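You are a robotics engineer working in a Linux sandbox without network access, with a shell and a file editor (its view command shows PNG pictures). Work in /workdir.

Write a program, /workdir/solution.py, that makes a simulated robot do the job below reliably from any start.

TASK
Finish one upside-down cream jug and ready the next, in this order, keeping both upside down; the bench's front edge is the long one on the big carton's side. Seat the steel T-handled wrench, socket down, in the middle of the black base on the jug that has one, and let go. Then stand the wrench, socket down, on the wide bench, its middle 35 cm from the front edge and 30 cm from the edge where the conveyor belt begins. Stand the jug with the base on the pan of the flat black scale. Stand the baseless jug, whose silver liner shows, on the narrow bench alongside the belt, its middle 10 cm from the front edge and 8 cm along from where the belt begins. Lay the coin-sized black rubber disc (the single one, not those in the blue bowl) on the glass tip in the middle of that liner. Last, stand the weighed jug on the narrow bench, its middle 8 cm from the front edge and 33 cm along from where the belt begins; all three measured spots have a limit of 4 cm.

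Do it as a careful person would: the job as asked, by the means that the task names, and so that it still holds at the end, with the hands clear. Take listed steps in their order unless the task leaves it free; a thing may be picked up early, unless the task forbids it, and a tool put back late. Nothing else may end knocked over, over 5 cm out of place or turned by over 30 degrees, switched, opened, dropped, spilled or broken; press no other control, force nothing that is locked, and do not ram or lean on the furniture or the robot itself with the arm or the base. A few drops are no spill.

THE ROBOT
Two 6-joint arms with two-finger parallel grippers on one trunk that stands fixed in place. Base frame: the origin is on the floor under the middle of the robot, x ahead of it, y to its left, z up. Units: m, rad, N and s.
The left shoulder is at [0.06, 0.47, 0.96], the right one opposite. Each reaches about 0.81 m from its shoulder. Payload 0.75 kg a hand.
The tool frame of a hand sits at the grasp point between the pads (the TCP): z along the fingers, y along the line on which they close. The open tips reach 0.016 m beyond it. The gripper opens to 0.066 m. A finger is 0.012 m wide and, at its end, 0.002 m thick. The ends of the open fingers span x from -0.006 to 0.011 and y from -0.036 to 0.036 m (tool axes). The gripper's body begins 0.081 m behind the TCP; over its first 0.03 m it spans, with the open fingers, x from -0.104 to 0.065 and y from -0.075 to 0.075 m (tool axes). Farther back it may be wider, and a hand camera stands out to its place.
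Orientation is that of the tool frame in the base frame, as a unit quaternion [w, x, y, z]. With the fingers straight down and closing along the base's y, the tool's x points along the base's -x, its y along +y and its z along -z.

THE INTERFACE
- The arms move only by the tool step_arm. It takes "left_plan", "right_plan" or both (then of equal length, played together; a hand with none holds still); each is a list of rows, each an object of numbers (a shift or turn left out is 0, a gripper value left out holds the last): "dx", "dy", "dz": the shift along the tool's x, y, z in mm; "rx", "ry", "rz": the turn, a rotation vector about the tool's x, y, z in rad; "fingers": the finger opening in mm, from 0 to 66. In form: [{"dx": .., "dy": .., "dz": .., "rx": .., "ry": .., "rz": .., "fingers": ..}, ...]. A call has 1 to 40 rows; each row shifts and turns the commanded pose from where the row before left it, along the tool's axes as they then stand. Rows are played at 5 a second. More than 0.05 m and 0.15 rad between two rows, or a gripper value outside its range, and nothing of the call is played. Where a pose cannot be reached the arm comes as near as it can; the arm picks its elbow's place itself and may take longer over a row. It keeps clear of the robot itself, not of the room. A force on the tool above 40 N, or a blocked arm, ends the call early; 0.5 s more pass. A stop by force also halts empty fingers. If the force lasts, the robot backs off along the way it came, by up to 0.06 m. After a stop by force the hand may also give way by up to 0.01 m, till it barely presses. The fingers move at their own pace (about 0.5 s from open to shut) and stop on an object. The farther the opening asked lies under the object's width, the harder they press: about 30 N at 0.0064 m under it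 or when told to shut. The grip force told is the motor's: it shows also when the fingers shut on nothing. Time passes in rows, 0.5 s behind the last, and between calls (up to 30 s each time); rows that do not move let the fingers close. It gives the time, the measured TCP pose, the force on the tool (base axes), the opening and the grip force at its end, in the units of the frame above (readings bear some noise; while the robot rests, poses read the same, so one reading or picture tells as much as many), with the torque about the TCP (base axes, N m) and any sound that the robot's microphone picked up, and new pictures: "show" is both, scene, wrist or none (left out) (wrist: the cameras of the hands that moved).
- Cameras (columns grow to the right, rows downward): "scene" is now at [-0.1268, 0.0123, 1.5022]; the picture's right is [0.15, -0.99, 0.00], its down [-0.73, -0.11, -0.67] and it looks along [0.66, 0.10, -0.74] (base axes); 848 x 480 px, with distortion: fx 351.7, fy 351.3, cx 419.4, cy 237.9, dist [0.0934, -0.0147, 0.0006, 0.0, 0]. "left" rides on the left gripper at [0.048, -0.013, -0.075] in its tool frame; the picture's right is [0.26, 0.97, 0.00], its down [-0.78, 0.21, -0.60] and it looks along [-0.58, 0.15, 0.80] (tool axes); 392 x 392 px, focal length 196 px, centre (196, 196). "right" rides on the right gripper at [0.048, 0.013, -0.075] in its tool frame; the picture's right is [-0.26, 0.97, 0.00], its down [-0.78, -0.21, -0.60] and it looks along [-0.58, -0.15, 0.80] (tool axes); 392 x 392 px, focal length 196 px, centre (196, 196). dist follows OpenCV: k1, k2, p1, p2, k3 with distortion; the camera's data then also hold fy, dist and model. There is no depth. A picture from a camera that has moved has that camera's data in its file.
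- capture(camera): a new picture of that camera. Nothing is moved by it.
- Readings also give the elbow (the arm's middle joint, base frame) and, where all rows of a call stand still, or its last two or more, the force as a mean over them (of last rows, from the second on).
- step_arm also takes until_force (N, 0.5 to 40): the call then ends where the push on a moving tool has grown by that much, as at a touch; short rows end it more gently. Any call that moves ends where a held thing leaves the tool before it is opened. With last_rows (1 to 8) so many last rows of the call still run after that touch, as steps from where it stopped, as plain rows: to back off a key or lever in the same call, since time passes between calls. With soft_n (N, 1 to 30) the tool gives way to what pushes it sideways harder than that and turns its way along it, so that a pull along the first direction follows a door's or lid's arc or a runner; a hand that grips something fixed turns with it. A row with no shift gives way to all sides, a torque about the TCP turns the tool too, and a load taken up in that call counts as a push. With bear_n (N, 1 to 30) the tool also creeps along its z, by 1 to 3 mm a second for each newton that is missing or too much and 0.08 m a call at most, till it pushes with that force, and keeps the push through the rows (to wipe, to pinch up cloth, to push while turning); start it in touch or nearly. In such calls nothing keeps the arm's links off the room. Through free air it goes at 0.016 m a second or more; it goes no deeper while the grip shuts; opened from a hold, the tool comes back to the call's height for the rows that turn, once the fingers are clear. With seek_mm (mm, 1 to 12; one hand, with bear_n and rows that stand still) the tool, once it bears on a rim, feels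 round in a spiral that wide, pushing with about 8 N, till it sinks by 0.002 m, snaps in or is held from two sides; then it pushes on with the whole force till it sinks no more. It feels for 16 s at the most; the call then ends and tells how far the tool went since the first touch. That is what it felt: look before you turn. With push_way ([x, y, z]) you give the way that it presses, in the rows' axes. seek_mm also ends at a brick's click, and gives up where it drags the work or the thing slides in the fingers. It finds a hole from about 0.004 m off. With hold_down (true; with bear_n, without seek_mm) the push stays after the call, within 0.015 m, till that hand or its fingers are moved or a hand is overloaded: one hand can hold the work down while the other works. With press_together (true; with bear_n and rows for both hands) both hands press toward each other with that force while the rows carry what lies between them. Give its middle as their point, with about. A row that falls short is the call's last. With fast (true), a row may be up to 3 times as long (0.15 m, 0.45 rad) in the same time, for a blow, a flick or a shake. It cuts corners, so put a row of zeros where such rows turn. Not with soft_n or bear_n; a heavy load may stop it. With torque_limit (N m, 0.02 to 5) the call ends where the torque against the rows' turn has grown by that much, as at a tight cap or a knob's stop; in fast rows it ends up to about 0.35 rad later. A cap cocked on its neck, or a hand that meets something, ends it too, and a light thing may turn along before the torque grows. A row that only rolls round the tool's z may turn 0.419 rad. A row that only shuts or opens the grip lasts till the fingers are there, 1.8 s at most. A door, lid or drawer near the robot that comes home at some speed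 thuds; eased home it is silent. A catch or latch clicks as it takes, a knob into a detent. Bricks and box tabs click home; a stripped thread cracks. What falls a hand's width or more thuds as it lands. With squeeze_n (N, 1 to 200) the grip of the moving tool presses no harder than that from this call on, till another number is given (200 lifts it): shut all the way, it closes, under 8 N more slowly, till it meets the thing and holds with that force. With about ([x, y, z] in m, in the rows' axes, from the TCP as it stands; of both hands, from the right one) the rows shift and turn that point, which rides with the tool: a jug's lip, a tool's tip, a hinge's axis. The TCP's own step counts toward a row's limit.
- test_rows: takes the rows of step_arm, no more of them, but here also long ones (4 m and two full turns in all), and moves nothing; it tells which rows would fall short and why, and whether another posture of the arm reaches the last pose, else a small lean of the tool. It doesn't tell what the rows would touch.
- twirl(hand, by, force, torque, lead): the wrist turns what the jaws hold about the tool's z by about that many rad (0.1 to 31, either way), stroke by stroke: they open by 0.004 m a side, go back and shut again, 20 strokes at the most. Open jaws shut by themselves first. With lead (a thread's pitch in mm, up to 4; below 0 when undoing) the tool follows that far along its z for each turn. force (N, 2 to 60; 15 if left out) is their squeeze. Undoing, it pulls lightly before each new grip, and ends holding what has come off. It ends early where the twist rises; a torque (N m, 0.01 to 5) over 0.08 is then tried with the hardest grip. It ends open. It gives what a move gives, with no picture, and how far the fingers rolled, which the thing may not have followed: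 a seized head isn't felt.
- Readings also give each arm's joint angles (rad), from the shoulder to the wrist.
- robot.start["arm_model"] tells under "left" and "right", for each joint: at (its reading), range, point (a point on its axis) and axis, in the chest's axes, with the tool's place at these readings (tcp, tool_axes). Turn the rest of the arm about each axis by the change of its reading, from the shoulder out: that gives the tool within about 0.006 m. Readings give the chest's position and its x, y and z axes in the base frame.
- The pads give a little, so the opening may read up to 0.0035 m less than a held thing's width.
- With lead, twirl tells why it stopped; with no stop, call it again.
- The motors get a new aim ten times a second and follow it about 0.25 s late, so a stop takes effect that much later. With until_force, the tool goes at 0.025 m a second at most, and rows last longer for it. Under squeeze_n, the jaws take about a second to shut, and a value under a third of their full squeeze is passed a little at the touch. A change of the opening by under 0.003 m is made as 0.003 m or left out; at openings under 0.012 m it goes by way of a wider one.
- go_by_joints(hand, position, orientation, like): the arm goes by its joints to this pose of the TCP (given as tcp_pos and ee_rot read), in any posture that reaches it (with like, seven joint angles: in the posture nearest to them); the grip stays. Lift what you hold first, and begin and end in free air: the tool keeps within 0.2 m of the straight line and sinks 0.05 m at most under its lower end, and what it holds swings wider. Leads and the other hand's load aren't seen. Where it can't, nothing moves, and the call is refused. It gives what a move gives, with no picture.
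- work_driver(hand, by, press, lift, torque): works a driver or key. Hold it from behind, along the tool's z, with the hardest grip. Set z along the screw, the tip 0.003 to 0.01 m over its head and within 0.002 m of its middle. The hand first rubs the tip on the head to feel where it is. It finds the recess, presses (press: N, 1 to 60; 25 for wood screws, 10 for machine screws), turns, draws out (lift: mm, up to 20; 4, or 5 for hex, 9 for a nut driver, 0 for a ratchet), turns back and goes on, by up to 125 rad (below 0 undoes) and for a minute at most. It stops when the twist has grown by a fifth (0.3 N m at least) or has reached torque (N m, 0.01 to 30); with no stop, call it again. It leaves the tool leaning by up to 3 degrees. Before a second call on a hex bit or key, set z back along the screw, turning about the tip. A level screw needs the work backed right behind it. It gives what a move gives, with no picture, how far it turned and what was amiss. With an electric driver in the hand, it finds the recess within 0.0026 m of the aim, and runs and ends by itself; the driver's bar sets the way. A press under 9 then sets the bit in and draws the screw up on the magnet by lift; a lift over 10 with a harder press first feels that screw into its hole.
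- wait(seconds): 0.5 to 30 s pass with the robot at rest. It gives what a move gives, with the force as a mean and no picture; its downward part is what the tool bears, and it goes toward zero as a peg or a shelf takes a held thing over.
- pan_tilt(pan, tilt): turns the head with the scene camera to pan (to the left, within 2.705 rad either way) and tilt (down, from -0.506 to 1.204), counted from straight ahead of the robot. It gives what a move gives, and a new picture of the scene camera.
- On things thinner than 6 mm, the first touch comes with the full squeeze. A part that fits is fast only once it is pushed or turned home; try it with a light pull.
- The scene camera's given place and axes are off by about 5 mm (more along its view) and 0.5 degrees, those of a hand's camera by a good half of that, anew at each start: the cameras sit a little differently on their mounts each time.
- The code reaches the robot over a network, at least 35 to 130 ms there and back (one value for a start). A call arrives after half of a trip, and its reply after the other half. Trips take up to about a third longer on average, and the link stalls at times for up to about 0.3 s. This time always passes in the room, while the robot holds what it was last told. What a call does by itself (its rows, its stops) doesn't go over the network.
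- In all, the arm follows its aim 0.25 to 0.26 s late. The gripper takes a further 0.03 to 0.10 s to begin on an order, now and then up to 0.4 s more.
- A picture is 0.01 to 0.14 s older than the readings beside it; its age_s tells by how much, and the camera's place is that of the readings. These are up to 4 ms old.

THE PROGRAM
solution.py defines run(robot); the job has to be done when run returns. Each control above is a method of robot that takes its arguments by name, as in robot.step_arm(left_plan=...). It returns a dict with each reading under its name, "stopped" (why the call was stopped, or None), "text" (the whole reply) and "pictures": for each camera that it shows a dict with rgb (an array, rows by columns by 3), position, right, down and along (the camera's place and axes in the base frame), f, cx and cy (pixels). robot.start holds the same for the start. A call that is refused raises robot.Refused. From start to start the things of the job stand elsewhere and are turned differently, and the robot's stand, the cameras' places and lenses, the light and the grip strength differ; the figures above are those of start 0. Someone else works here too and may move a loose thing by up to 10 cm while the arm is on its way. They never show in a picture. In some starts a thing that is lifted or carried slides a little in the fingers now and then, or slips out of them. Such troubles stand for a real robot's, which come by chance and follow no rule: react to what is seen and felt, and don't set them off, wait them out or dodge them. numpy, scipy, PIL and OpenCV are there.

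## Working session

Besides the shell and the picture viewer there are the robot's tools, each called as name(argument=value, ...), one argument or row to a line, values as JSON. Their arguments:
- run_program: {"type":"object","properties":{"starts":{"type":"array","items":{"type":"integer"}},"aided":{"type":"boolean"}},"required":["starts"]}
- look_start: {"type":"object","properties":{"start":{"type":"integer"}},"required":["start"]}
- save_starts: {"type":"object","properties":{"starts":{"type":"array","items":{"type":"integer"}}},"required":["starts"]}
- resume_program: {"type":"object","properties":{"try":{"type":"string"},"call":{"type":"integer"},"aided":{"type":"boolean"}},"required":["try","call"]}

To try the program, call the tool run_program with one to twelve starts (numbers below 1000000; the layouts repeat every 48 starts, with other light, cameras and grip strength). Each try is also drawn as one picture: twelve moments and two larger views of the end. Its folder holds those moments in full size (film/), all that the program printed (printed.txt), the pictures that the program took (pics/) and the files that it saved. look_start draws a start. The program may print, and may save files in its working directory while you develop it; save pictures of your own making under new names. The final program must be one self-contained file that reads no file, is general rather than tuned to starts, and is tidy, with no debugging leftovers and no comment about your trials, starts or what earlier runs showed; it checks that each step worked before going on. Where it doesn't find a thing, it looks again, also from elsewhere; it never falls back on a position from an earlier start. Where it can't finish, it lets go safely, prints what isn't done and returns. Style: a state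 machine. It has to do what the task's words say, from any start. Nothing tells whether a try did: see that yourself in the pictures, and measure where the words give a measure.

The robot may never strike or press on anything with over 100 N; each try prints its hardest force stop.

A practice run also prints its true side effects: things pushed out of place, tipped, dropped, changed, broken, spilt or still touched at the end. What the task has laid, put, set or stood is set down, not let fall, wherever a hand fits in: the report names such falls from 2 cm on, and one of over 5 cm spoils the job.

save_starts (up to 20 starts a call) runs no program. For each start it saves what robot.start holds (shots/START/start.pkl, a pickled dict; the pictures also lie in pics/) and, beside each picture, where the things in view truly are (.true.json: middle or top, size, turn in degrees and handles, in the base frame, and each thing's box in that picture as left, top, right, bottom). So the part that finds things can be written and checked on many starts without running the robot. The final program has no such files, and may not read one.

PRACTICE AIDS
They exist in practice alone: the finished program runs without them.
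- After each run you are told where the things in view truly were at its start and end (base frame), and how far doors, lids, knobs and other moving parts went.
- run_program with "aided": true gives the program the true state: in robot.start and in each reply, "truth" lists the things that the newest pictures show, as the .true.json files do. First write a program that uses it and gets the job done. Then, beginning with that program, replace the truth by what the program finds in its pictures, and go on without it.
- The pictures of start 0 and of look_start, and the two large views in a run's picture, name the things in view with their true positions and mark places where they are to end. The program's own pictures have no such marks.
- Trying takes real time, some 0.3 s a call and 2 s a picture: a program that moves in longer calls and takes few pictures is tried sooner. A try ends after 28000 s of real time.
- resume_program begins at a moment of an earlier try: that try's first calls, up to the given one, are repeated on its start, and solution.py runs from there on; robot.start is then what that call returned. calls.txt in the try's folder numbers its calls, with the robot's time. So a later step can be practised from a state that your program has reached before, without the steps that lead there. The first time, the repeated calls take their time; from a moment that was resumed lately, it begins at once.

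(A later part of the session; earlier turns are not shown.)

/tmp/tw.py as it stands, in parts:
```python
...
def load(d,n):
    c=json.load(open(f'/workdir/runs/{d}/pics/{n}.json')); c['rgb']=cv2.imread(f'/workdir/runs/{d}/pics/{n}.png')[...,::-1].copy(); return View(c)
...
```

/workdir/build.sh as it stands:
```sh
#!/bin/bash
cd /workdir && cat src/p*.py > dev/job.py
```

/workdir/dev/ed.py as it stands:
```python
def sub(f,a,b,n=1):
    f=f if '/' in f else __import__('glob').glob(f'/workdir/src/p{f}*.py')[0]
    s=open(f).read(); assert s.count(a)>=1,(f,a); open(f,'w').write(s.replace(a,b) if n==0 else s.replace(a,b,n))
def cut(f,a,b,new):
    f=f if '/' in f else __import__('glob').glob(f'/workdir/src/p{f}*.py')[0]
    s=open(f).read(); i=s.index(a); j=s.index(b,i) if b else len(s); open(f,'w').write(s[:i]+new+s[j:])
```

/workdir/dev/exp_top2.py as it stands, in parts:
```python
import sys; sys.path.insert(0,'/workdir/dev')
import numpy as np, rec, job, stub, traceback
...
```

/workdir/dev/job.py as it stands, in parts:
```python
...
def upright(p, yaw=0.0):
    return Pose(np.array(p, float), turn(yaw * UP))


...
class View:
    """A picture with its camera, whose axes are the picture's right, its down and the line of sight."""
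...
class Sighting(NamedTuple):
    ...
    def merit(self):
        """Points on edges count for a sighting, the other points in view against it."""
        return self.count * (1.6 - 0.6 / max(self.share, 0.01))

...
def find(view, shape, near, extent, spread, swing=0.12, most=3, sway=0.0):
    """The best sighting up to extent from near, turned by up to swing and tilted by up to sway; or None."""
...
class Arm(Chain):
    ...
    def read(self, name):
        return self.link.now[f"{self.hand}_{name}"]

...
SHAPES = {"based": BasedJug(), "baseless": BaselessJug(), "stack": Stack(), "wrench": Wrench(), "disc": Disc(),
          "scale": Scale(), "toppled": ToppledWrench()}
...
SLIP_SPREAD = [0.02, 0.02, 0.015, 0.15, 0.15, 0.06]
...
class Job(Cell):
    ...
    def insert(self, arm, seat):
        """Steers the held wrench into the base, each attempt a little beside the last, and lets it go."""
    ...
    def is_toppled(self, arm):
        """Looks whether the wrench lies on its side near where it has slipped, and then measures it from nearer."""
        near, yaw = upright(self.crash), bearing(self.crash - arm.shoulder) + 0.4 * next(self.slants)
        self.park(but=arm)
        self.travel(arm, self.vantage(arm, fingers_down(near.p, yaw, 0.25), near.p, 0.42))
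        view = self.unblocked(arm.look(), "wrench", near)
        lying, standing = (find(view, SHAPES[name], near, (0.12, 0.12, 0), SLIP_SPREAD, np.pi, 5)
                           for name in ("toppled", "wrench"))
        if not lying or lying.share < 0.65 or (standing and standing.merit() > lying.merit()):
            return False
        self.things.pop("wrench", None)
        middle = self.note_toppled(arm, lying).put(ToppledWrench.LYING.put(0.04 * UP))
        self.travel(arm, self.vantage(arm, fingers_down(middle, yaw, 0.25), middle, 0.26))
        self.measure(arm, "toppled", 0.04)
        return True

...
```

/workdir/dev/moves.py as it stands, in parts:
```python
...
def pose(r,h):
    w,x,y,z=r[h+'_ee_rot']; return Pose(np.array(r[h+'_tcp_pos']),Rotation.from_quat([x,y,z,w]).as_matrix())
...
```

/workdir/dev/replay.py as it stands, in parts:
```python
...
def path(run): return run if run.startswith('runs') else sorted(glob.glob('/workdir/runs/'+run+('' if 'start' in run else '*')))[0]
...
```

run_program(
  starts=[212,213,214,215,216,217,218,219,220,221],
  aided=false,
)

```text
start 212: the program ran to its end; ended at 602 s after 328 calls; force stops 0; side effects: none; picture: runs/067_start212/film.png
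truly, at the start (base frame, m): socket wrench middle [0.438, -0.288, 0.756], turned -136.0 degrees; jug base middle [0.428, -0.122, 0.96], turned 78.0 degrees; based vacuum jug middle [0.433, -0.098, 0.841], turned 78.0 degrees; baseless vacuum jug middle [0.546, 0.14, 0.841], turned 6.0 degrees; rubber tip guard middle [0.43, -0.21, 0.724], turned -90.0 degrees; glass tip of the liner top [0.521, 0.137, 0.943], turned -114.0 degrees; jug lid middle [0.429, -0.119, 0.729], turned to 0.0 degrees (shut 0.0, open 70.0)
truly, at the end (base frame, m): socket wrench middle [0.698, 0.346, 0.756], turned -106.0 degrees; jug base middle [0.435, -0.294, 0.96], turned 78.0 degrees; end bench top [0.78, 0.8, 0.72], turned -90.0 degrees; based vacuum jug middle [0.44, -0.269, 0.841], turned 78.0 degrees; kitchen scale pan top [0.6, -0.182, 0.738], turned 0.0 degrees; baseless vacuum jug middle [0.475, -0.026, 0.841], turned 9.0 degrees; rubber tip guard middle [0.45, -0.03, 0.948], turned -104.0 degrees; glass tip of the liner top [0.451, -0.029, 0.943], turned -111.0 degrees; jug base middle [0.509, -0.45, 0.896], turned -52.0 degrees; jug base middle [0.511, -0.45, 0.878], turned 80.0 degrees; jug base middle [0.51, -0.45, 0.86], turned -171.0 degrees; jug base middle [0.509, -0.45, 0.842], turned 35.0 degrees; jug base middle [0.511, -0.45, 0.824], turned 156.0 degrees; jug base middle [0.426, -0.572, 0.77], turned 108.0 degrees; jug base middle [0.51, -0.45, 0.806], turned 62.0 degrees; jug base middle [0.426, -0.572, 0.752], turned 62.0 degrees
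truly, parts that move: jug lid turns from 0 (shut) to 70 (open) degrees: 0 at the start, 0 to 0 on the way, 0 at the end; kitchen scale tare button slides from 0 (shut) to 2 (open) mm: -0 at the start, -0 to -0 on the way, -0 at the end; mains switch turns from 0 (shut) to 90 (open) degrees: 90 at the start, 90 to 90 on the way, 90 at the end; start button slides from 0 (shut) to 4 (open) mm: -0 at the start, -0 to -0 on the way, -0 at the end; stop button slides from 0 (shut) to 4 (open) mm: -0 at the start, -0 to -0 on the way, -0 at the end; speed dial turns from -110 (shut) to 110 (open) degrees: 0 at the start, 0 to 0 on the way, 0 at the end; jug lid turns from 0 (shut) to 70 (open) degrees: 0 at the start, 0 to 0 on the way, 0 at the end; jug lid turns from 0 (shut) to 70 (open) degrees: 0 at the start, 0 to 0 on the way, 0 at the end
Trouble while laying the disc on the glass tip: the baseless is not where it was.
Trouble while laying the disc on the glass tip: the baseless is not where it was.
The job is done.

start 213: the program ran to its end; ended at 815 s after 391 calls; force stops 0; side effects: tip guard tipped; tip guard was dropped, not set down; picture: runs/067_start213/film.png
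truly, at the start (base frame, m): socket wrench middle [0.388, -0.288, 0.756], turned -136.0 degrees; jug base middle [0.378, -0.122, 0.96], turned 78.0 degrees; based vacuum jug middle [0.383, -0.098, 0.841], turned 78.0 degrees; baseless vacuum jug middle [0.488, 0.136, 0.841], turned 7.0 degrees; rubber tip guard middle [0.38, -0.21, 0.724], turned -90.0 degrees; glass tip of the liner top [0.463, 0.133, 0.943], turned -113.0 degrees; jug base middle [0.459, -0.45, 0.896], turned -52.0 degrees; jug base middle [0.461, -0.45, 0.878], turned 80.0 degrees; jug base middle [0.461, -0.45, 0.86], turned -171.0 degrees; jug lid middle [0.379, -0.119, 0.729], turned to 0.0 degrees (shut 0.0, open 70.0); jug base middle [0.46, -0.45, 0.842], turned 35.0 degrees; jug base middle [0.461, -0.45, 0.824], turned 156.0 degrees
truly, at the end (base frame, m): socket wrench middle [0.663, 0.361, 0.756], turned -88.0 degrees; jug base middle [0.562, -0.181, 0.978], turned 84.0 degrees; end bench top [0.73, 0.8, 0.72], turned -90.0 degrees; based vacuum jug middle [0.565, -0.156, 0.859], turned 84.0 degrees; baseless vacuum jug middle [0.419, -0.032, 0.841], turned -18.0 degrees; rubber tip guard middle [0.353, -0.065, 0.926], turned 32.0 degrees; glass tip of the liner top [0.396, -0.024, 0.943], turned -138.0 degrees; jug base middle [0.459, -0.45, 0.896], turned -52.0 degrees; jug base middle [0.461, -0.45, 0.878], turned 80.0 degrees; jug base middle [0.461, -0.45, 0.86], turned -171.0 degrees; jug base middle [0.46, -0.45, 0.842], turned 35.0 degrees; jug base middle [0.461, -0.45, 0.824], turned 156.0 degrees; jug base middle [0.46, -0.45, 0.806], turned 62.0 degrees; jug base middle [0.376, -0.571, 0.77], turned 108.0 degrees; jug base middle [0.46, -0.45, 0.788], turned -36.0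 degrees; jug base middle [0.376, -0.572, 0.752], turned 62.0 degrees
truly, parts that move: jug lid turns from 0 (shut) to 70 (open) degrees: 0 at the start, 0 to 0 on the way, 0 at the end; kitchen scale tare button slides from 0 (shut) to 2 (open) mm: -0 at the start, -0 to -0 on the way, -0 at the end; mains switch turns from 0 (shut) to 90 (open) degrees: 90 at the start, 90 to 90 on the way, 90 at the end; start button slides from 0 (shut) to 4 (open) mm: -0 at the start, -0 to -0 on the way, -0 at the end; stop button slides from 0 (shut) to 4 (open) mm: -0 at the start, -0 to -0 on the way, -0 at the end; jug lid turns from 0 (shut) to 70 (open) degrees: 0 at the start, 0 to 0 on the way, 0 at the end; jug lid turns from 0 (shut) to 70 (open) degrees: 0 at the start, 0 to 0 on the way, 0 at the end; jug lid turns from 0 (shut) to 70 (open) degrees: 0 at the start, 0 to 0 on the way, 0 at the end
Trouble while laying the disc on the glass tip: the right arm was stopped: stopped in row 1 (right hand): the held thing left the tool; the commanded pose is now the measured one.
Trouble while laying the disc on the glass tip: the disc is not to be found.
Trouble while laying the disc on the glass tip: the disc is not where it was.
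Trouble while laying the disc on the glass tip: the disc is not where it was.
Trouble while laying the disc on the glass tip: the disc is not to be found.
Trouble while laying the disc on the glass tip: the disc is not to be found.
Trouble while laying the disc on the glass tip: the disc is not to be found.
Trouble while laying the disc on the glass tip: the disc is not where it was.
Trouble while laying the disc on the glass tip: the disc is not to be found.
Not done: laying the disc on the glass tip; standing the weighed jug on the narrow bench; making sure that all still stands.

start 214: the program ran to its end; ended at 535 s after 316 calls; force stops 0; side effects: none; picture: runs/067_start214/film.png
truly, at the start (base frame, m): socket wrench middle [0.388, -0.338, 0.756], turned -136.0 degrees; jug base middle [0.378, -0.172, 0.96], turned 78.0 degrees; end bench top [0.73, 0.75, 0.72], turned -90.0 degrees; based vacuum jug middle [0.383, -0.148, 0.841], turned 78.0 degrees; baseless vacuum jug middle [0.462, 0.097, 0.841], turned -175.0 degrees; rubber tip guard middle [0.38, -0.26, 0.724], turned -90.0 degrees; glass tip of the liner top [0.487, 0.099, 0.943], turned 65.0 degrees; jug base middle [0.459, -0.5, 0.896], turned -52.0 degrees; jug base middle [0.461, -0.5, 0.878], turned 80.0 degrees; jug lid middle [0.379, -0.169, 0.729], turned to 0.0 degrees (shut 0.0, open 70.0); jug lid middle [0.484, 0.099, 0.729], turned to 0.0 degrees (shut 0.0, open 70.0); jug base middle [0.461, -0.5, 0.86], turned -171.0 degrees
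truly, at the end (base frame, m): socket wrench middle [0.661, 0.295, 0.756], turned -106.0 degrees; jug base middle [0.377, -0.338, 0.96], turned 59.0 degrees; end bench top [0.73, 0.75, 0.72], turned -90.0 degrees; based vacuum jug middle [0.39, -0.317, 0.841], turned 59.0 degrees; kitchen scale pan top [0.55, -0.232, 0.738], turned 0.0 degrees; baseless vacuum jug middle [0.396, -0.077, 0.841], turned 175.0 degrees; rubber tip guard middle [0.421, -0.079, 0.948], turned -104.0 degrees; glass tip of the liner top [0.421, -0.079, 0.943], turned 55.0 degrees; jug base middle [0.459, -0.5, 0.896], turned -52.0 degrees; jug base middle [0.461, -0.5, 0.878], turned 80.0 degrees; jug base middle [0.461, -0.5, 0.86], turned -171.0 degrees; jug base middle [0.46, -0.5, 0.842], turned 35.0 degrees; jug base middle [0.461, -0.5, 0.824], turned 156.0 degrees; jug base middle [0.46, -0.5, 0.806], turned 62.0 degrees; jug base middle [0.46, -0.5, 0.788], turned -36.0 degrees; jug base middle [0.376, -0.621, 0.77], turned 108.0 degrees
truly, parts that move: jug lid turns from 0 (shut) to 70 (open) degrees: 0 at the start, 0 to 0 on the way, 0 at the end; jug lid turns from 0 (shut) to 70 (open) degrees: 0 at the start, 0 to 0 on the way, 0 at the end; jug lid turns from 0 (shut) to 70 (open) degrees: 0 at the start, 0 to 0 on the way, 0 at the end; kitchen scale tare button slides from 0 (shut) to 2 (open) mm: -0 at the start, -0 to -0 on the way, -0 at the end; mains switch turns from 0 (shut) to 90 (open) degrees: 90 at the start, 90 to 90 on the way, 90 at the end; speed dial turns from -110 (shut) to 110 (open) degrees: 0 at the start, 0 to 0 on the way, 0 at the end; start button slides from 0 (shut) to 4 (open) mm: -0 at the start, -0 to -0 on the way, -0 at the end; jug lid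 turns from 0 (shut) to 70 (open) degrees: 0 at the start, 0 to 0 on the way, 0 at the end
Trouble while standing the jug with the base on the scale: the right arm was stopped: stopped in row 5 (right hand): the held thing left the tool; the commanded pose is now the measured one.
The job is done.

start 215: the program ran to its end; ended at 495 s after 219 calls; force stops 0; side effects: wrench tipped; picture: runs/067_start215/film.png
truly, at the start (base frame, m): socket wrench middle [0.388, -0.288, 0.756], turned -136.0 degrees; jug base middle [0.378, -0.122, 0.96], turned 78.0 degrees; end bench top [0.73, 0.8, 0.72], turned -90.0 degrees; based vacuum jug middle [0.383, -0.098, 0.841], turned 78.0 degrees; baseless vacuum jug middle [0.522, 0.153, 0.841], turned 5.0 degrees; rubber tip guard middle [0.38, -0.21, 0.724], turned -90.0 degrees; glass tip of the liner top [0.497, 0.151, 0.943], turned -115.0 degrees; jug base middle [0.459, -0.45, 0.896], turned -52.0 degrees; jug base middle [0.461, -0.45, 0.878], turned 80.0 degrees; jug lid middle [0.379, -0.119, 0.729], turned to 0.0 degrees (shut 0.0, open 70.0); jug base middle [0.461, -0.45, 0.86], turned -171.0 degrees; jug base middle [0.46, -0.45, 0.842], turned 35.0 degrees; jug base middle [0.461, -0.45, 0.824], turned 156.0 degrees; jug base middle [0.46, -0.45, 0.806], turned 62.0 degrees
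truly, at the end (base frame, m): socket wrench middle [0.66, 0.491, 0.755], turned 113.0 degrees; jug base middle [0.378, -0.122, 0.96], turned 79.0 degrees; end bench top [0.73, 0.8, 0.72], turned -90.0 degrees; based vacuum jug middle [0.383, -0.098, 0.841], turned 79.0 degrees; kitchen scale pan top [0.55, -0.182, 0.738], turned 0.0 degrees; baseless vacuum jug middle [0.522, 0.153, 0.841], turned 5.0 degrees; rubber tip guard middle [0.38, -0.21, 0.724], turned -90.0 degrees; glass tip of the liner top [0.497, 0.151, 0.943], turned -115.0 degrees; jug base middle [0.459, -0.45, 0.896], turned -52.0 degrees; jug base middle [0.461, -0.45, 0.878], turned 80.0 degrees; jug base middle [0.461, -0.45, 0.86], turned -171.0 degrees; jug base middle [0.46, -0.45, 0.842], turned 35.0 degrees; jug base middle [0.461, -0.45, 0.824], turned 156.0 degrees; jug base middle [0.376, -0.571, 0.77], turned 108.0 degrees; jug base middle [0.46, -0.45, 0.806], turned 62.0 degrees; jug base middle [0.46, -0.45, 0.788], turned -36.0 degrees
truly, parts that move: jug lid turns from 0 (shut) to 70 (open) degrees: 0 at the start, 0 to 0 on the way, 0 at the end; kitchen scale tare button slides from 0 (shut) to 2 (open) mm: -0 at the start, -0 to -0 on the way, -0 at the end
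Trouble while standing the wrench on the wide bench: the wrench has slipped from the fingers.
Trouble while standing the wrench on the wide bench: the wrench is not to be found.
Trouble while standing the wrench on the wide bench: the wrench is not to be found.
Trouble while standing the wrench on the wide bench: the wrench is not to be found.
Trouble while standing the wrench on the wide bench: the wrench is not to be found.
Trouble while standing the wrench on the wide bench: the wrench is not to be found.
Trouble while standing the wrench on the wide bench: the wrench is not to be found.
Not done: standing the wrench on the wide bench; standing the jug with the base on the scale; standing the baseless jug on the narrow bench; laying the disc on the glass tip; standing the weighed jug on the narrow bench; making sure that all still stands.

start 216: the program ran to its end; ended at 582 s after 199 calls; force stops 0; side effects: jug in hand tipped; jug in hand is still touched; picture: runs/067_start216/film.png
truly, at the start (base frame, m): socket wrench middle [0.338, -0.288, 0.756], turned -136.0 degrees; jug base middle [0.328, -0.122, 0.96], turned 78.0 degrees; based vacuum jug middle [0.333, -0.098, 0.841], turned 78.0 degrees; baseless vacuum jug middle [0.356, 0.131, 0.841], turned 171.0 degrees; rubber tip guard middle [0.33, -0.21, 0.724], turned -90.0 degrees; glass tip of the liner top [0.381, 0.127, 0.943], turned 51.0 degrees; jug lid middle [0.329, -0.119, 0.729], turned to 0.0 degrees (shut 0.0, open 70.0); jug lid middle [0.378, 0.127, 0.729], turned to 0.0 degrees (shut 0.0, open 70.0); jug base middle [0.409, -0.45, 0.896], turned -52.0 degrees; jug base middle [0.411, -0.45, 0.878], turned 80.0 degrees; jug base middle [0.41, -0.45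, 0.86], turned -171.0 degrees
truly, at the end (base frame, m): socket wrench middle [0.62, 0.356, 0.756], turned -143.0 degrees; jug base middle [0.211, -0.112, 0.901], turned 105.0 degrees; end bench top [0.68, 0.8, 0.72], turned -90.0 degrees; based vacuum jug middle [0.301, -0.099, 0.82], turned 105.0 degrees; kitchen scale pan top [0.5, -0.182, 0.738], turned 0.0 degrees; baseless vacuum jug middle [0.356, 0.131, 0.841], turned 171.0 degrees; rubber tip guard middle [0.33, -0.21, 0.724], turned -90.0 degrees; glass tip of the liner top [0.381, 0.127, 0.943], turned 51.0 degrees; jug base middle [0.409, -0.45, 0.896], turned -52.0 degrees; jug base middle [0.411, -0.45, 0.878], turned 80.0 degrees; jug base middle [0.41, -0.45, 0.86], turned -171.0 degrees; jug base middle [0.409, -0.45, 0.842], turned 35.0 degrees; jug base middle [0.411, -0.45, 0.824], turned 156.0 degrees; jug base middle [0.41, -0.45, 0.806], turned 62.0 degrees; jug base middle [0.326, -0.572, 0.77], turned 108.0 degrees; jug base middle [0.41, -0.45, 0.788], turned -36.0 degrees
truly, parts that move: jug lid turns from 0 (shut) to 70 (open) degrees: 0 at the start, 0 to 0 on the way, 0 at the end; jug lid turns from 0 (shut) to 70 (open) degrees: 0 at the start, 0 to 0 on the way, 0 at the end; jug lid turns from 0 (shut) to 70 (open) degrees: 0 at the start, 0 to 0 on the way, 0 at the end; kitchen scale tare button slides from 0 (shut) to 2 (open) mm: -0 at the start, -0 to -0 on the way, -0 at the end
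Trouble while standing the jug with the base on the scale: the right arm was stopped: stopped in row 10 (right hand): the held thing left the tool; the commanded pose is now the measured one.
Trouble while standing the jug with the base on the scale: the based is not to be found.
Trouble while standing the jug with the base on the scale: the based is not to be found.
Trouble while standing the jug with the base on the scale: the based is not to be found.
Trouble while standing the jug with the base on the scale: the based is not to be found.
Trouble while standing the jug with the base on the scale: the based is not to be found.
Trouble while standing the jug with the base on the scale: the based is not to be found.
Not done: standing the jug with the base on the scale; standing the baseless jug on the narrow bench; laying the disc on the glass tip; standing the weighed jug on the narrow bench; making sure that all still stands.

start 217: the program ran to its end; ended at 689 s after 320 calls; force stops 0; side effects: jug in hand tipped; jug in hand was dropped, not set down; picture: runs/067_start217/film.png
truly, at the start (base frame, m): socket wrench middle [0.388, -0.338, 0.756], turned -136.0 degrees; jug base middle [0.378, -0.172, 0.96], turned 78.0 degrees; based vacuum jug middle [0.383, -0.148, 0.841], turned 78.0 degrees; baseless vacuum jug middle [0.43, 0.085, 0.841], turned 176.0 degrees; rubber tip guard middle [0.38, -0.26, 0.724], turned -90.0 degrees; glass tip of the liner top [0.455, 0.083, 0.943], turned 56.0 degrees; jug lid middle [0.379, -0.169, 0.729], turned to 0.0 degrees (shut 0.0, open 70.0); jug base middle [0.459, -0.5, 0.896], turned -52.0 degrees; jug base middle [0.461, -0.5, 0.878], turned 80.0 degrees; jug lid middle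 [0.452, 0.083, 0.729], turned to 0.0 degrees (shut 0.0, open 70.0); jug base middle [0.461, -0.5, 0.86], turned -171.0 degrees
truly, at the end (base frame, m): socket wrench middle [0.653, 0.305, 0.756], turned -101.0 degrees; jug base middle [0.201, -0.273, 0.803], turned 101.0 degrees; end bench top [0.73, 0.75, 0.72], turned -90.0 degrees; based vacuum jug middle [0.314, -0.233, 0.781], turned 101.0 degrees; kitchen scale pan top [0.55, -0.232, 0.738], turned 0.0 degrees; baseless vacuum jug middle [0.392, -0.083, 0.841], turned 177.0 degrees; rubber tip guard middle [0.416, -0.084, 0.948], turned -106.0 degrees; glass tip of the liner top [0.417, -0.084, 0.943], turned 57.0 degrees; jug base middle [0.459, -0.5, 0.896], turned -52.0 degrees; jug base middle [0.461, -0.5, 0.878], turned 80.0 degrees; jug base middle [0.461, -0.5, 0.86], turned -171.0 degrees; jug base middle [0.46, -0.5, 0.842], turned 35.0 degrees; jug base middle [0.461, -0.5, 0.824], turned 156.0 degrees; jug base middle [0.46, -0.5, 0.806], turned 62.0 degrees; jug base middle [0.376, -0.621, 0.77], turned 108.0 degrees; jug base middle [0.46, -0.5, 0.788], turned -36.0 degrees
truly, parts that move: jug lid turns from 0 (shut) to 70 (open) degrees: 0 at the start, 0 to 0 on the way, 0 at the end; jug lid turns from 0 (shut) to 70 (open) degrees: 0 at the start, 0 to 0 on the way, 0 at the end; jug lid turns from 0 (shut) to 70 (open) degrees: 0 at the start, 0 to 0 on the way, 0 at the end; kitchen scale tare button slides from 0 (shut) to 2 (open) mm: -0 at the start, -0 to -0 on the way, -0 at the end; mains switch turns from 0 (shut) to 90 (open) degrees: 90 at the start, 90 to 90 on the way, 90 at the end; start button slides from 0 (shut) to 4 (open) mm: -0 at the start, -0 to -0 on the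 way, -0 at the end; stop button slides from 0 (shut) to 4 (open) mm: -0 at the start, -0 to -0 on the way, -0 at the end; jug lid turns from 0 (shut) to 70 (open) degrees: 0 at the start, 0 to 0 on the way, 0 at the end
Trouble while standing the weighed jug on the narrow bench: the right arm was stopped: stopped in row 25 (right hand): the held thing left the tool; the commanded pose is now the measured one.
Trouble while standing the weighed jug on the narrow bench: the based is not to be found.
Trouble while standing the weighed jug on the narrow bench: the based is not to be found.
Trouble while standing the weighed jug on the narrow bench: the based is not to be found.
Trouble while standing the weighed jug on the narrow bench: the based is not to be found.
Trouble while standing the weighed jug on the narrow bench: the based is not to be found.
Trouble while standing the weighed jug on the narrow bench: the based is not to be found.
Not done: standing the weighed jug on the narrow bench; making sure that all still stands.

start 218: the program ran to its end; ended at 403 s after 222 calls; force stops 0; side effects: none; picture: runs/067_start218/film.png
truly, at the start (base frame, m): socket wrench middle [0.388, -0.238, 0.756], turned -136.0 degrees; jug base middle [0.378, -0.072, 0.96], turned 78.0 degrees; based vacuum jug middle [0.383, -0.048, 0.841], turned 78.0 degrees; baseless vacuum jug middle [0.398, 0.181, 0.841], turned -174.0 degrees; rubber tip guard middle [0.38, -0.16, 0.724], turned -90.0 degrees; glass tip of the liner top [0.423, 0.184, 0.943], turned 66.0 degrees; jug base middle [0.459, -0.4, 0.896], turned -52.0 degrees; jug lid middle [0.379, -0.069, 0.729], turned to 0.0 degrees (shut 0.0, open 70.0); jug base middle [0.461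, -0.4, 0.878], turned 80.0 degrees; jug lid middle [0.42, 0.184, 0.729], turned to 0.0 degrees (shut 0.0, open 70.0); jug base middle [0.46, -0.4, 0.86], turned -171.0 degrees; jug base middle [0.459, -0.4, 0.842], turned 35.0 degrees
truly, at the end (base frame, m): socket wrench middle [0.636, 0.417, 0.756], turned -138.0 degrees; jug base middle [0.375, -0.244, 0.96], turned 70.0 degrees; end bench top [0.73, 0.85, 0.72], turned -90.0 degrees; based vacuum jug middle [0.383, -0.221, 0.841], turned 70.0 degrees; kitchen scale pan top [0.55, -0.132, 0.738], turned 0.0 degrees; baseless vacuum jug middle [0.391, 0.014, 0.841], turned -177.0 degrees; rubber tip guard middle [0.415, 0.015, 0.948], turned -105.0 degrees; glass tip of the liner top [0.415, 0.016, 0.943], turned 63.0 degrees; jug base middle [0.459, -0.4, 0.896], turned -52.0 degrees; jug base middle [0.461, -0.4, 0.878], turned 80.0 degrees; jug base middle [0.46, -0.4, 0.86], turned -171.0 degrees; jug base middle [0.459, -0.4, 0.842], turned 35.0 degrees; jug base middle [0.461, -0.4, 0.824], turned 156.0 degrees; jug base middle [0.376, -0.522, 0.77], turned 108.0 degrees; jug base middle [0.384, -0.82, 0.914], turned 148.0 degrees; jug base middle [0.46, -0.4, 0.806], turned 62.0 degrees
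truly, parts that move: jug lid turns from 0 (shut) to 70 (open) degrees: 0 at the start, 0 to 0 on the way, 0 at the end; jug lid turns from 0 (shut) to 70 (open) degrees: 0 at the start, 0 to 0 on the way, 0 at the end; jug lid turns from 0 (shut) to 70 (open) degrees: 0 at the start, 0 to 0 on the way, 0 at the end; kitchen scale tare button slides from 0 (shut) to 2 (open) mm: -0 at the start, -0 to -0 on the way, -0 at the end; jug lid turns from 0 (shut) to 70 (open) degrees: 0 at the start, 0 to 0 on the way, 0 at the end; jug lid turns from 0 (shut) to 70 (open) degrees: 0 at the start, 0 to 0 on the way, 0 at the end; jug lid turns from 0 (shut) to 70 (open) degrees: 0 at the start, 0 to 0 on the way, 0 at the end; jug lid turns from 0 (shut) to 70 (open) degrees: 0 at the start, 0 to 0 on the way, 0 at the end
The job is done.

start 219: the program ran to its end; ended at 509 s after 279 calls; force stops 0; side effects: none; picture: runs/067_start219/film.png
truly, at the start (base frame, m): socket wrench middle [0.388, -0.338, 0.756], turned -136.0 degrees; jug base middle [0.378, -0.172, 0.96], turned 78.0 degrees; end bench top [0.73, 0.75, 0.72], turned -90.0 degrees; based vacuum jug middle [0.383, -0.148, 0.841], turned 78.0 degrees; baseless vacuum jug middle [0.477, 0.092, 0.841], turned -3.0 degrees; rubber tip guard middle [0.38, -0.26, 0.724], turned -90.0 degrees; glass tip of the liner top [0.452, 0.094, 0.943], turned -123.0 degrees; jug base middle [0.459, -0.5, 0.896], turned -52.0 degrees; jug base middle [0.46, -0.5, 0.878], turned 80.0 degrees; jug lid middle [0.379, -0.169, 0.729], turned to 0.0 degrees (shut 0.0, open 70.0)
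truly, at the end (base frame, m): socket wrench middle [0.655, 0.299, 0.756], turned -111.0 degrees; jug base middle [0.37, -0.338, 0.96], turned 75.0 degrees; end bench top [0.73, 0.75, 0.72], turned -90.0 degrees; based vacuum jug middle [0.376, -0.314, 0.841], turned 75.0 degrees; kitchen scale pan top [0.55, -0.232, 0.738], turned 0.0 degrees; baseless vacuum jug middle [0.409, -0.09, 0.841], turned -21.0 degrees; rubber tip guard middle [0.385, -0.081, 0.948], turned -94.0 degrees; glass tip of the liner top [0.385, -0.081, 0.943], turned -141.0 degrees; jug base middle [0.459, -0.5, 0.896], turned -52.0 degrees; jug base middle [0.46, -0.5, 0.878], turned 80.0 degrees; jug base middle [0.46, -0.5, 0.86], turned -171.0 degrees; jug base middle [0.459, -0.5, 0.842], turned 35.0 degrees; jug base middle [0.461, -0.5, 0.824], turned 156.0 degrees; jug base middle [0.46, -0.5, 0.806], turned 62.0 degrees; jug base middle [0.376, -0.622, 0.77], turned 108.0 degrees; jug base middle [0.46, -0.5, 0.788], turned -36.0 degrees
truly, parts that move: jug lid turns from 0 (shut) to 70 (open) degrees: 0 at the start, 0 to 0 on the way, 0 at the end; kitchen scale tare button slides from 0 (shut) to 2 (open) mm: -0 at the start, -0 to -0 on the way, -0 at the end; mains switch turns from 0 (shut) to 90 (open) degrees: 90 at the start, 90 to 90 on the way, 90 at the end; start button slides from 0 (shut) to 4 (open) mm: -0 at the start, -0 to -0 on the way, -0 at the end; stop button slides from 0 (shut) to 4 (open) mm: -0 at the start, -0 to -0 on the way, -0 at the end; jug lid turns from 0 (shut) to 70 (open) degrees: 0 at the start, 0 to 0 on the way, 0 at the end; jug lid turns from 0 (shut) to 70 (open) degrees: 0 at the start, 0 to 0 on the way, 0 at the end; jug lid turns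 from 0 (shut) to 70 (open) degrees: 0 at the start, 0 to 0 on the way, 0 at the end
The job is done.

start 220: the program ran to its end; ended at 415 s after 224 calls; force stops 0; side effects: none; picture: runs/067_start220/film.png
truly, at the start (base frame, m): socket wrench middle [0.388, -0.238, 0.756], turned -136.0 degrees; jug base middle [0.378, -0.072, 0.96], turned 78.0 degrees; based vacuum jug middle [0.383, -0.048, 0.841], turned 78.0 degrees; baseless vacuum jug middle [0.396, 0.195, 0.841], turned -171.0 degrees; rubber tip guard middle [0.38, -0.16, 0.724], turned -90.0 degrees; glass tip of the liner top [0.421, 0.199, 0.943], turned 69.0 degrees; jug lid middle [0.379, -0.069, 0.729], turned to 0.0 degrees (shut 0.0, open 70.0); jug base middle [0.459, -0.4, 0.896], turned -52.0 degrees; jug lid middle [0.418, 0.198, 0.729], turned to 0.0 degrees (shut 0.0, open 70.0); jug base middle [0.461, -0.4, 0.878], turned 80.0 degrees; jug base middle [0.46, -0.4, 0.86], turned -171.0 degrees
truly, at the end (base frame, m): socket wrench middle [0.661, 0.386, 0.756], turned -109.0 degrees; jug base middle [0.375, -0.246, 0.96], turned 63.0 degrees; end bench top [0.73, 0.85, 0.72], turned -90.0 degrees; based vacuum jug middle [0.386, -0.224, 0.841], turned 63.0 degrees; kitchen scale pan top [0.55, -0.132, 0.738], turned 0.0 degrees; baseless vacuum jug middle [0.389, 0.017, 0.841], turned -173.0 degrees; rubber tip guard middle [0.414, 0.019, 0.948], turned -119.0 degrees; glass tip of the liner top [0.414, 0.019, 0.943], turned 67.0 degrees; jug base middle [0.459, -0.4, 0.896], turned -52.0 degrees; jug base middle [0.461, -0.4, 0.878], turned 80.0 degrees; jug base middle [0.46, -0.4, 0.86], turned -171.0 degrees; jug base middle [0.459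, -0.4, 0.842], turned 35.0 degrees; jug base middle [0.461, -0.4, 0.824], turned 156.0 degrees; jug base middle [0.376, -0.522, 0.77], turned 108.0 degrees; jug base middle [0.384, -0.82, 0.914], turned 148.0 degrees; jug base middle [0.46, -0.4, 0.806], turned 62.0 degrees
truly, parts that move: jug lid turns from 0 (shut) to 70 (open) degrees: 0 at the start, 0 to 0 on the way, 0 at the end; jug lid turns from 0 (shut) to 70 (open) degrees: 0 at the start, 0 to 0 on the way, 0 at the end; jug lid turns from 0 (shut) to 70 (open) degrees: 0 at the start, 0 to 0 on the way, 0 at the end; kitchen scale tare button slides from 0 (shut) to 2 (open) mm: -0 at the start, -0 to -0 on the way, -0 at the end; mains switch turns from 0 (shut) to 90 (open) degrees: 90 at the start, 90 to 90 on the way, 90 at the end; start button slides from 0 (shut) to 4 (open) mm: -0 at the start, -0 to -0 on the way, -0 at the end; stop button slides from 0 (shut) to 4 (open) mm: -0 at the start, -0 to -0 on the way, -0 at the end; jug lid turns from 0 (shut) to 70 (open) degrees: 0 at the start, 0 to 0 on the way, 0 at the end
The job is done.

start 221: the program ran to its end; ended at 445 s after 229 calls; force stops 0; side effects: none; picture: runs/067_start221/film.png
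truly, at the start (base frame, m): socket wrench middle [0.388, -0.288, 0.756], turned -136.0 degrees; jug base middle [0.378, -0.122, 0.96], turned 78.0 degrees; based vacuum jug middle [0.383, -0.098, 0.841], turned 78.0 degrees; baseless vacuum jug middle [0.401, 0.122, 0.841], turned -175.0 degrees; rubber tip guard middle [0.38, -0.21, 0.724], turned -90.0 degrees; glass tip of the liner top [0.426, 0.124, 0.943], turned 65.0 degrees; jug base middle [0.459, -0.45, 0.896], turned -52.0 degrees; jug base middle [0.461, -0.45, 0.878], turned 80.0 degrees; jug lid middle [0.379, -0.119, 0.729], turned to 0.0 degrees (shut 0.0, open 70.0); jug base middle [0.46, -0.45, 0.86], turned -171.0 degrees; jug lid middle [0.423, 0.124, 0.729], turned to 0.0 degrees (shut 0.0, open 70.0); jug base middle [0.459, -0.45, 0.842], turned 35.0 degrees; jug base middle [0.461, -0.45, 0.824], turned 156.0 degrees
truly, at the end (base frame, m): socket wrench middle [0.657, 0.336, 0.756], turned -155.0 degrees; jug base middle [0.376, -0.297, 0.96], turned 67.0 degrees; end bench top [0.73, 0.8, 0.72], turned -90.0 degrees; based vacuum jug middle [0.386, -0.274, 0.841], turned 67.0 degrees; kitchen scale pan top [0.55, -0.182, 0.738], turned 0.0 degrees; baseless vacuum jug middle [0.395, -0.034, 0.841], turned -180.0 degrees; rubber tip guard middle [0.419, -0.034, 0.948], turned -107.0 degrees; glass tip of the liner top [0.42, -0.034, 0.943], turned 60.0 degrees; jug base middle [0.459, -0.45, 0.896], turned -52.0 degrees; jug base middle [0.461, -0.45, 0.878], turned 80.0 degrees; jug base middle [0.46, -0.45, 0.86], turned -171.0 degrees; jug base middle [0.459, -0.45, 0.842], turned 35.0 degrees; jug base middle [0.461, -0.45, 0.824], turned 156.0 degrees; jug base middle [0.46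, -0.45, 0.806], turned 62.0 degrees; jug base middle [0.376, -0.572, 0.77], turned 108.0 degrees; jug base middle [0.46, -0.45, 0.788], turned -36.0 degrees
truly, parts that move: jug lid turns from 0 (shut) to 70 (open) degrees: 0 at the start, 0 to 0 on the way, 0 at the end; jug lid turns from 0 (shut) to 70 (open) degrees: 0 at the start, 0 to 0 on the way, 0 at the end; jug lid turns from 0 (shut) to 70 (open) degrees: 0 at the start, 0 to 0 on the way, 0 at the end; jug lid turns from 0 (shut) to 70 (open) degrees: 0 at the start, 0 to 0 on the way, 0 at the end; mains switch turns from 0 (shut) to 90 (open) degrees: 90 at the start, 90 to 90 on the way, 90 at the end; jug lid turns from 0 (shut) to 70 (open) degrees: 0 at the start, 0 to 0 on the way, 0 at the end; kitchen scale tare button slides from 0 (shut) to 2 (open) mm: -0 at the start, -0 to -0 on the way, -0 at the end; jug lid turns from 0 (shut) to 70 (open) degrees: 0 at the start, 0 to 0 on the way, 0 at the end
The job is done.
```

```bash
cd /workdir; python3 dev/check.py <<'E'
212 .438 -.288 .698 .346 .475 -.026 .44 -.269 .45 -.03 .451 -.029
214 .388 -.338 .661 .295 .396 -.077 .39 -.317 .421 -.079 .421 -.079
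218 .388 -.238 .636 .417 .391 .014 .383 -.221 .415 .015 .415 .016
219 .388 -.338 .655 .299 .409 -.09 .376 -.314 .385 -.081 .385 -.081
220 .388 -.238 .661 .386 .389 .017 .386 -.224 .414 .019 .414 .019
221 .388 -.288 .657 .336 .395 -.034 .386 -.274 .419 -.034 .42 -.034
E
ls runs/067_start215/pics | grep png | tr '\n' ' '; cat > /tmp/f.py <<'E'
import sys; sys.path.insert(0,'/workdir/dev')
from job import *
import glob,json,os,time
P=[p for p in sorted(glob.glob('/workdir/runs/067_start215/pics/*_left.png')) if int(os.path.basename(p)[:3])>70]
T=[cv2.resize(cv2.imread(p),(260,260)) for p in P[:10]]
for t,p in zip(T,P): cv2.putText(t,os.path.basename(p)[:3],(2,16),0,.6,(0,255,255),2)
T+=[np.zeros((260,260,3),np.uint8)]*(10-len(T))
E=[cv2.resize(cv2.imread(sorted(glob.glob(f'/workdir/runs/067_start{s}/film/*.png'))[-1]),(848,480))[110:400,260:585] for s in (213,215,216,217)]
cv2.imwrite('/workdir/view/f215.png',np.vstack([np.hstack(T[:5]),np.hstack(T[5:]),np.hstack(E)]))
print(open(P[0][:-4]+'.json').read()[:500])
E
./py /tmp/f.py; grep -n 'class View' -A14 src/p2_vision.py src/p1_shapes.py | head -30; grep -n 'def camera_of' -A4 src/*.py
```

```text
212 wrench 0.4 baseless 2.5 based 1.5 cm; disc-tip 1.4 mm
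214 wrench 1.2 baseless 0.5 based 1.6 cm; disc-tip 0.0 mm
218 wrench 2.2 baseless 1.1 based 0.9 cm; disc-tip 1.0 mm
219 wrench 0.5 baseless 1.3 based 1.6 cm; disc-tip 0.0 mm
220 wrench 1.8 baseless 1.1 based 0.8 cm; disc-tip 0.0 mm
221 wrench 1.6 baseless 0.6 based 0.8 cm; disc-tip 1.0 mm
000_left.png 000_right.png 000_scene.png 002_left.png 005_left.png 008_right.png 011_right.png 014_scene.png 017_right.png 019_right.png 028_right.png 031_right.png 034_right.png 036_right.png 041_right.png 052_right.png 062_right.png 065_scene.png 070_left.png 073_left.png 082_left.png 094_left.png 097_scene.png 098_scene.png 099_scene.png 101_right.png 103_right.png 106_right.png 109_left.png 112_left.png 117_scene.png 119_right.png 123_left.png 125_scene.png 126_scene.png 127_scene.png 129_right.png 131_right.png 133_right.png 137_left.png 139_left.png 145_scene.png 147_right.png 151_left.png 153_scene.png 154_scene.png 155_scene.png 157_right.png 159_right.png 161_right.png 165_left.png 167_left.png 172_scene.png 174_right.png 178_left.png 180_scene.png 181_scene.png 182_scene.png 184_right.png 186_right.png 188_right.png 191_left.png 194_left.png 199_scene.png 201_right.png 204_left.png 207_scene.png 208_scene.png 209_scene.png 211_right.png 213_right.png 215_right.png 218_left.png 220_left.png 226_scene.png 228_right.png 231_left.png 234_scene.png 235_scene.png 236_scene.png 238_right.png 240_right.png 242_right.png 245_left.png 247_left.png {"position": [0.2934, -0.0273, 1.0462], "right": [0.2771, -0.0877, 0.9569], "down": [-0.9608, -0.0204, 0.2764], "along": [-0.0047, -0.996, -0.0899], "f": 195.6, "cx": 196.0, "cy": 196.0, "age_s": 0.036}
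src/p2_vision.py:10:class View:
src/p2_vision.py-11-    """A picture with its camera, whose axes are the picture's right, its down and the line of sight."""
src/p2_vision.py-12-
src/p2_vision.py-13-    def __init__(self, picture, pose=None):
src/p2_vision.py-14-        self.pose = pose or camera_of(picture)
src/p2_vision.py-15-        self.focal = np.array([picture["f"], picture.get("fy", picture["f"])], float)
src/p2_vision.py-16-        self.centre = np.array([picture["cx"], picture["cy"]], float) - 0.5
src/p2_vision.py-17-        self.distortion = np.array(picture.get("dist", np.zeros(5)), float)
src/p2_vision.py-18-        self.rgb = picture["rgb"]
src/p2_vision.py-19-        self.image = np.log(cv2.GaussianBlur(picture["rgb"].astype(np.float32), (0, 0), 0.7) + 12)
src/p2_vision.py-20-        soft = cv2.GaussianBlur(self.image, (0, 0), 1.1)
src/p2_vision.py-21-        self.slopes = [cv2.Sobel(soft, cv2.CV_32F, *way, scale=0.125) for way in ((1, 0), (0, 1))]
src/p2_vision.py-22-        self.free = np.pad(np.ones(np.subtract(self.image.shape[:2], 6), np.uint8), 3)
src/p2_vision.py-23-
src/p2_vision.py-24-    def project(self, points):
src/p2_vision.py:5:def camera_of(picture):
src/p2_vision.py-6-    u, _, vt = np.linalg.svd(np.array([picture["right"], picture["down"], picture["along"]], float).T)
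src/p2_vision.py-7-    return Pose(np.array(picture["position"], float), u @ vt)
src/p2_vision.py-8-
src/p2_vision.py-9-
```

View /workdir/view/f215.png

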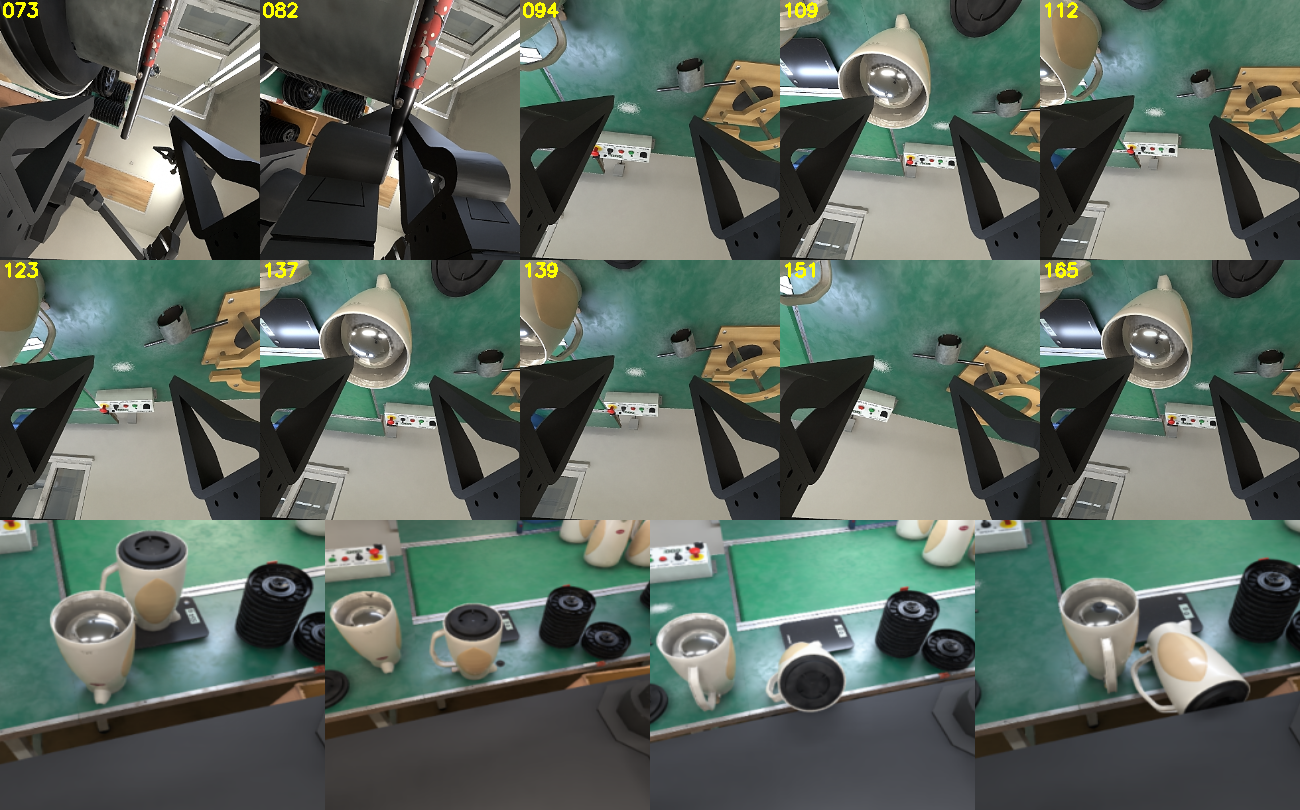

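```bash
cd /workdir; cat > /tmp/g.py <<'E'
import sys; sys.path.insert(0,'/workdir/dev')
from job import *
import json,time
f=lambda s:'-' if not s else '%.2f/%d m%.0f %s'%(s.share,s.count,s.merit(),s.pose.p.round(2))
for n in ('094','123','151'):
    p=f'/workdir/runs/067_start215/pics/{n}_left'; c=json.load(open(p+'.json')); c['rgb']=cv2.imread(p+'.png')[...,::-1].copy()
    for e in (.12,.2):
        t=time.time(); v=View(c); near=upright((.65,.35,.72))
        print(n,e,*[f(find(v,SHAPES[k],near,(e,e,0),SLIP_SPREAD,np.pi,5)) for k in ('toppled','wrench')],'%.1fs'%(time.time()-t),sep=' | ',flush=True)
E
timeout 45 ./py /tmp/g.py
```

```text
094 | 0.12 | - | - | 3.5s
094 | 0.2 | 0.82/110 m96 [0.64 0.49 0.72] | - | 9.0s
123 | 0.12 | - | - | 3.7s
123 | 0.2 | 0.75/100 m80 [0.64 0.49 0.71] | - | 10.4s
151 | 0.12 | - | - | 4.5s
151 | 0.2 | 0.83/110 m96 [0.64 0.49 0.72] | - | 10.1s
```

```bash
cd /workdir; PYTHONPATH=dev python3 - <<'E'
from ed import *
sub('6','near, (0.12, 0.12, 0), SLIP_SPREAD','near, (0.2, 0.2, 0), SLIP_SPREAD')
E
./build.sh; cp dev/job.py solution.py; diff solution_run067.py solution.py
```

```text
2203c2203
<         lying, standing = (find(view, SHAPES[name], near, (0.12, 0.12, 0), SLIP_SPREAD, np.pi, 5)
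---
>         lying, standing = (find(view, SHAPES[name], near, (0.2, 0.2, 0), SLIP_SPREAD, np.pi, 5)
```

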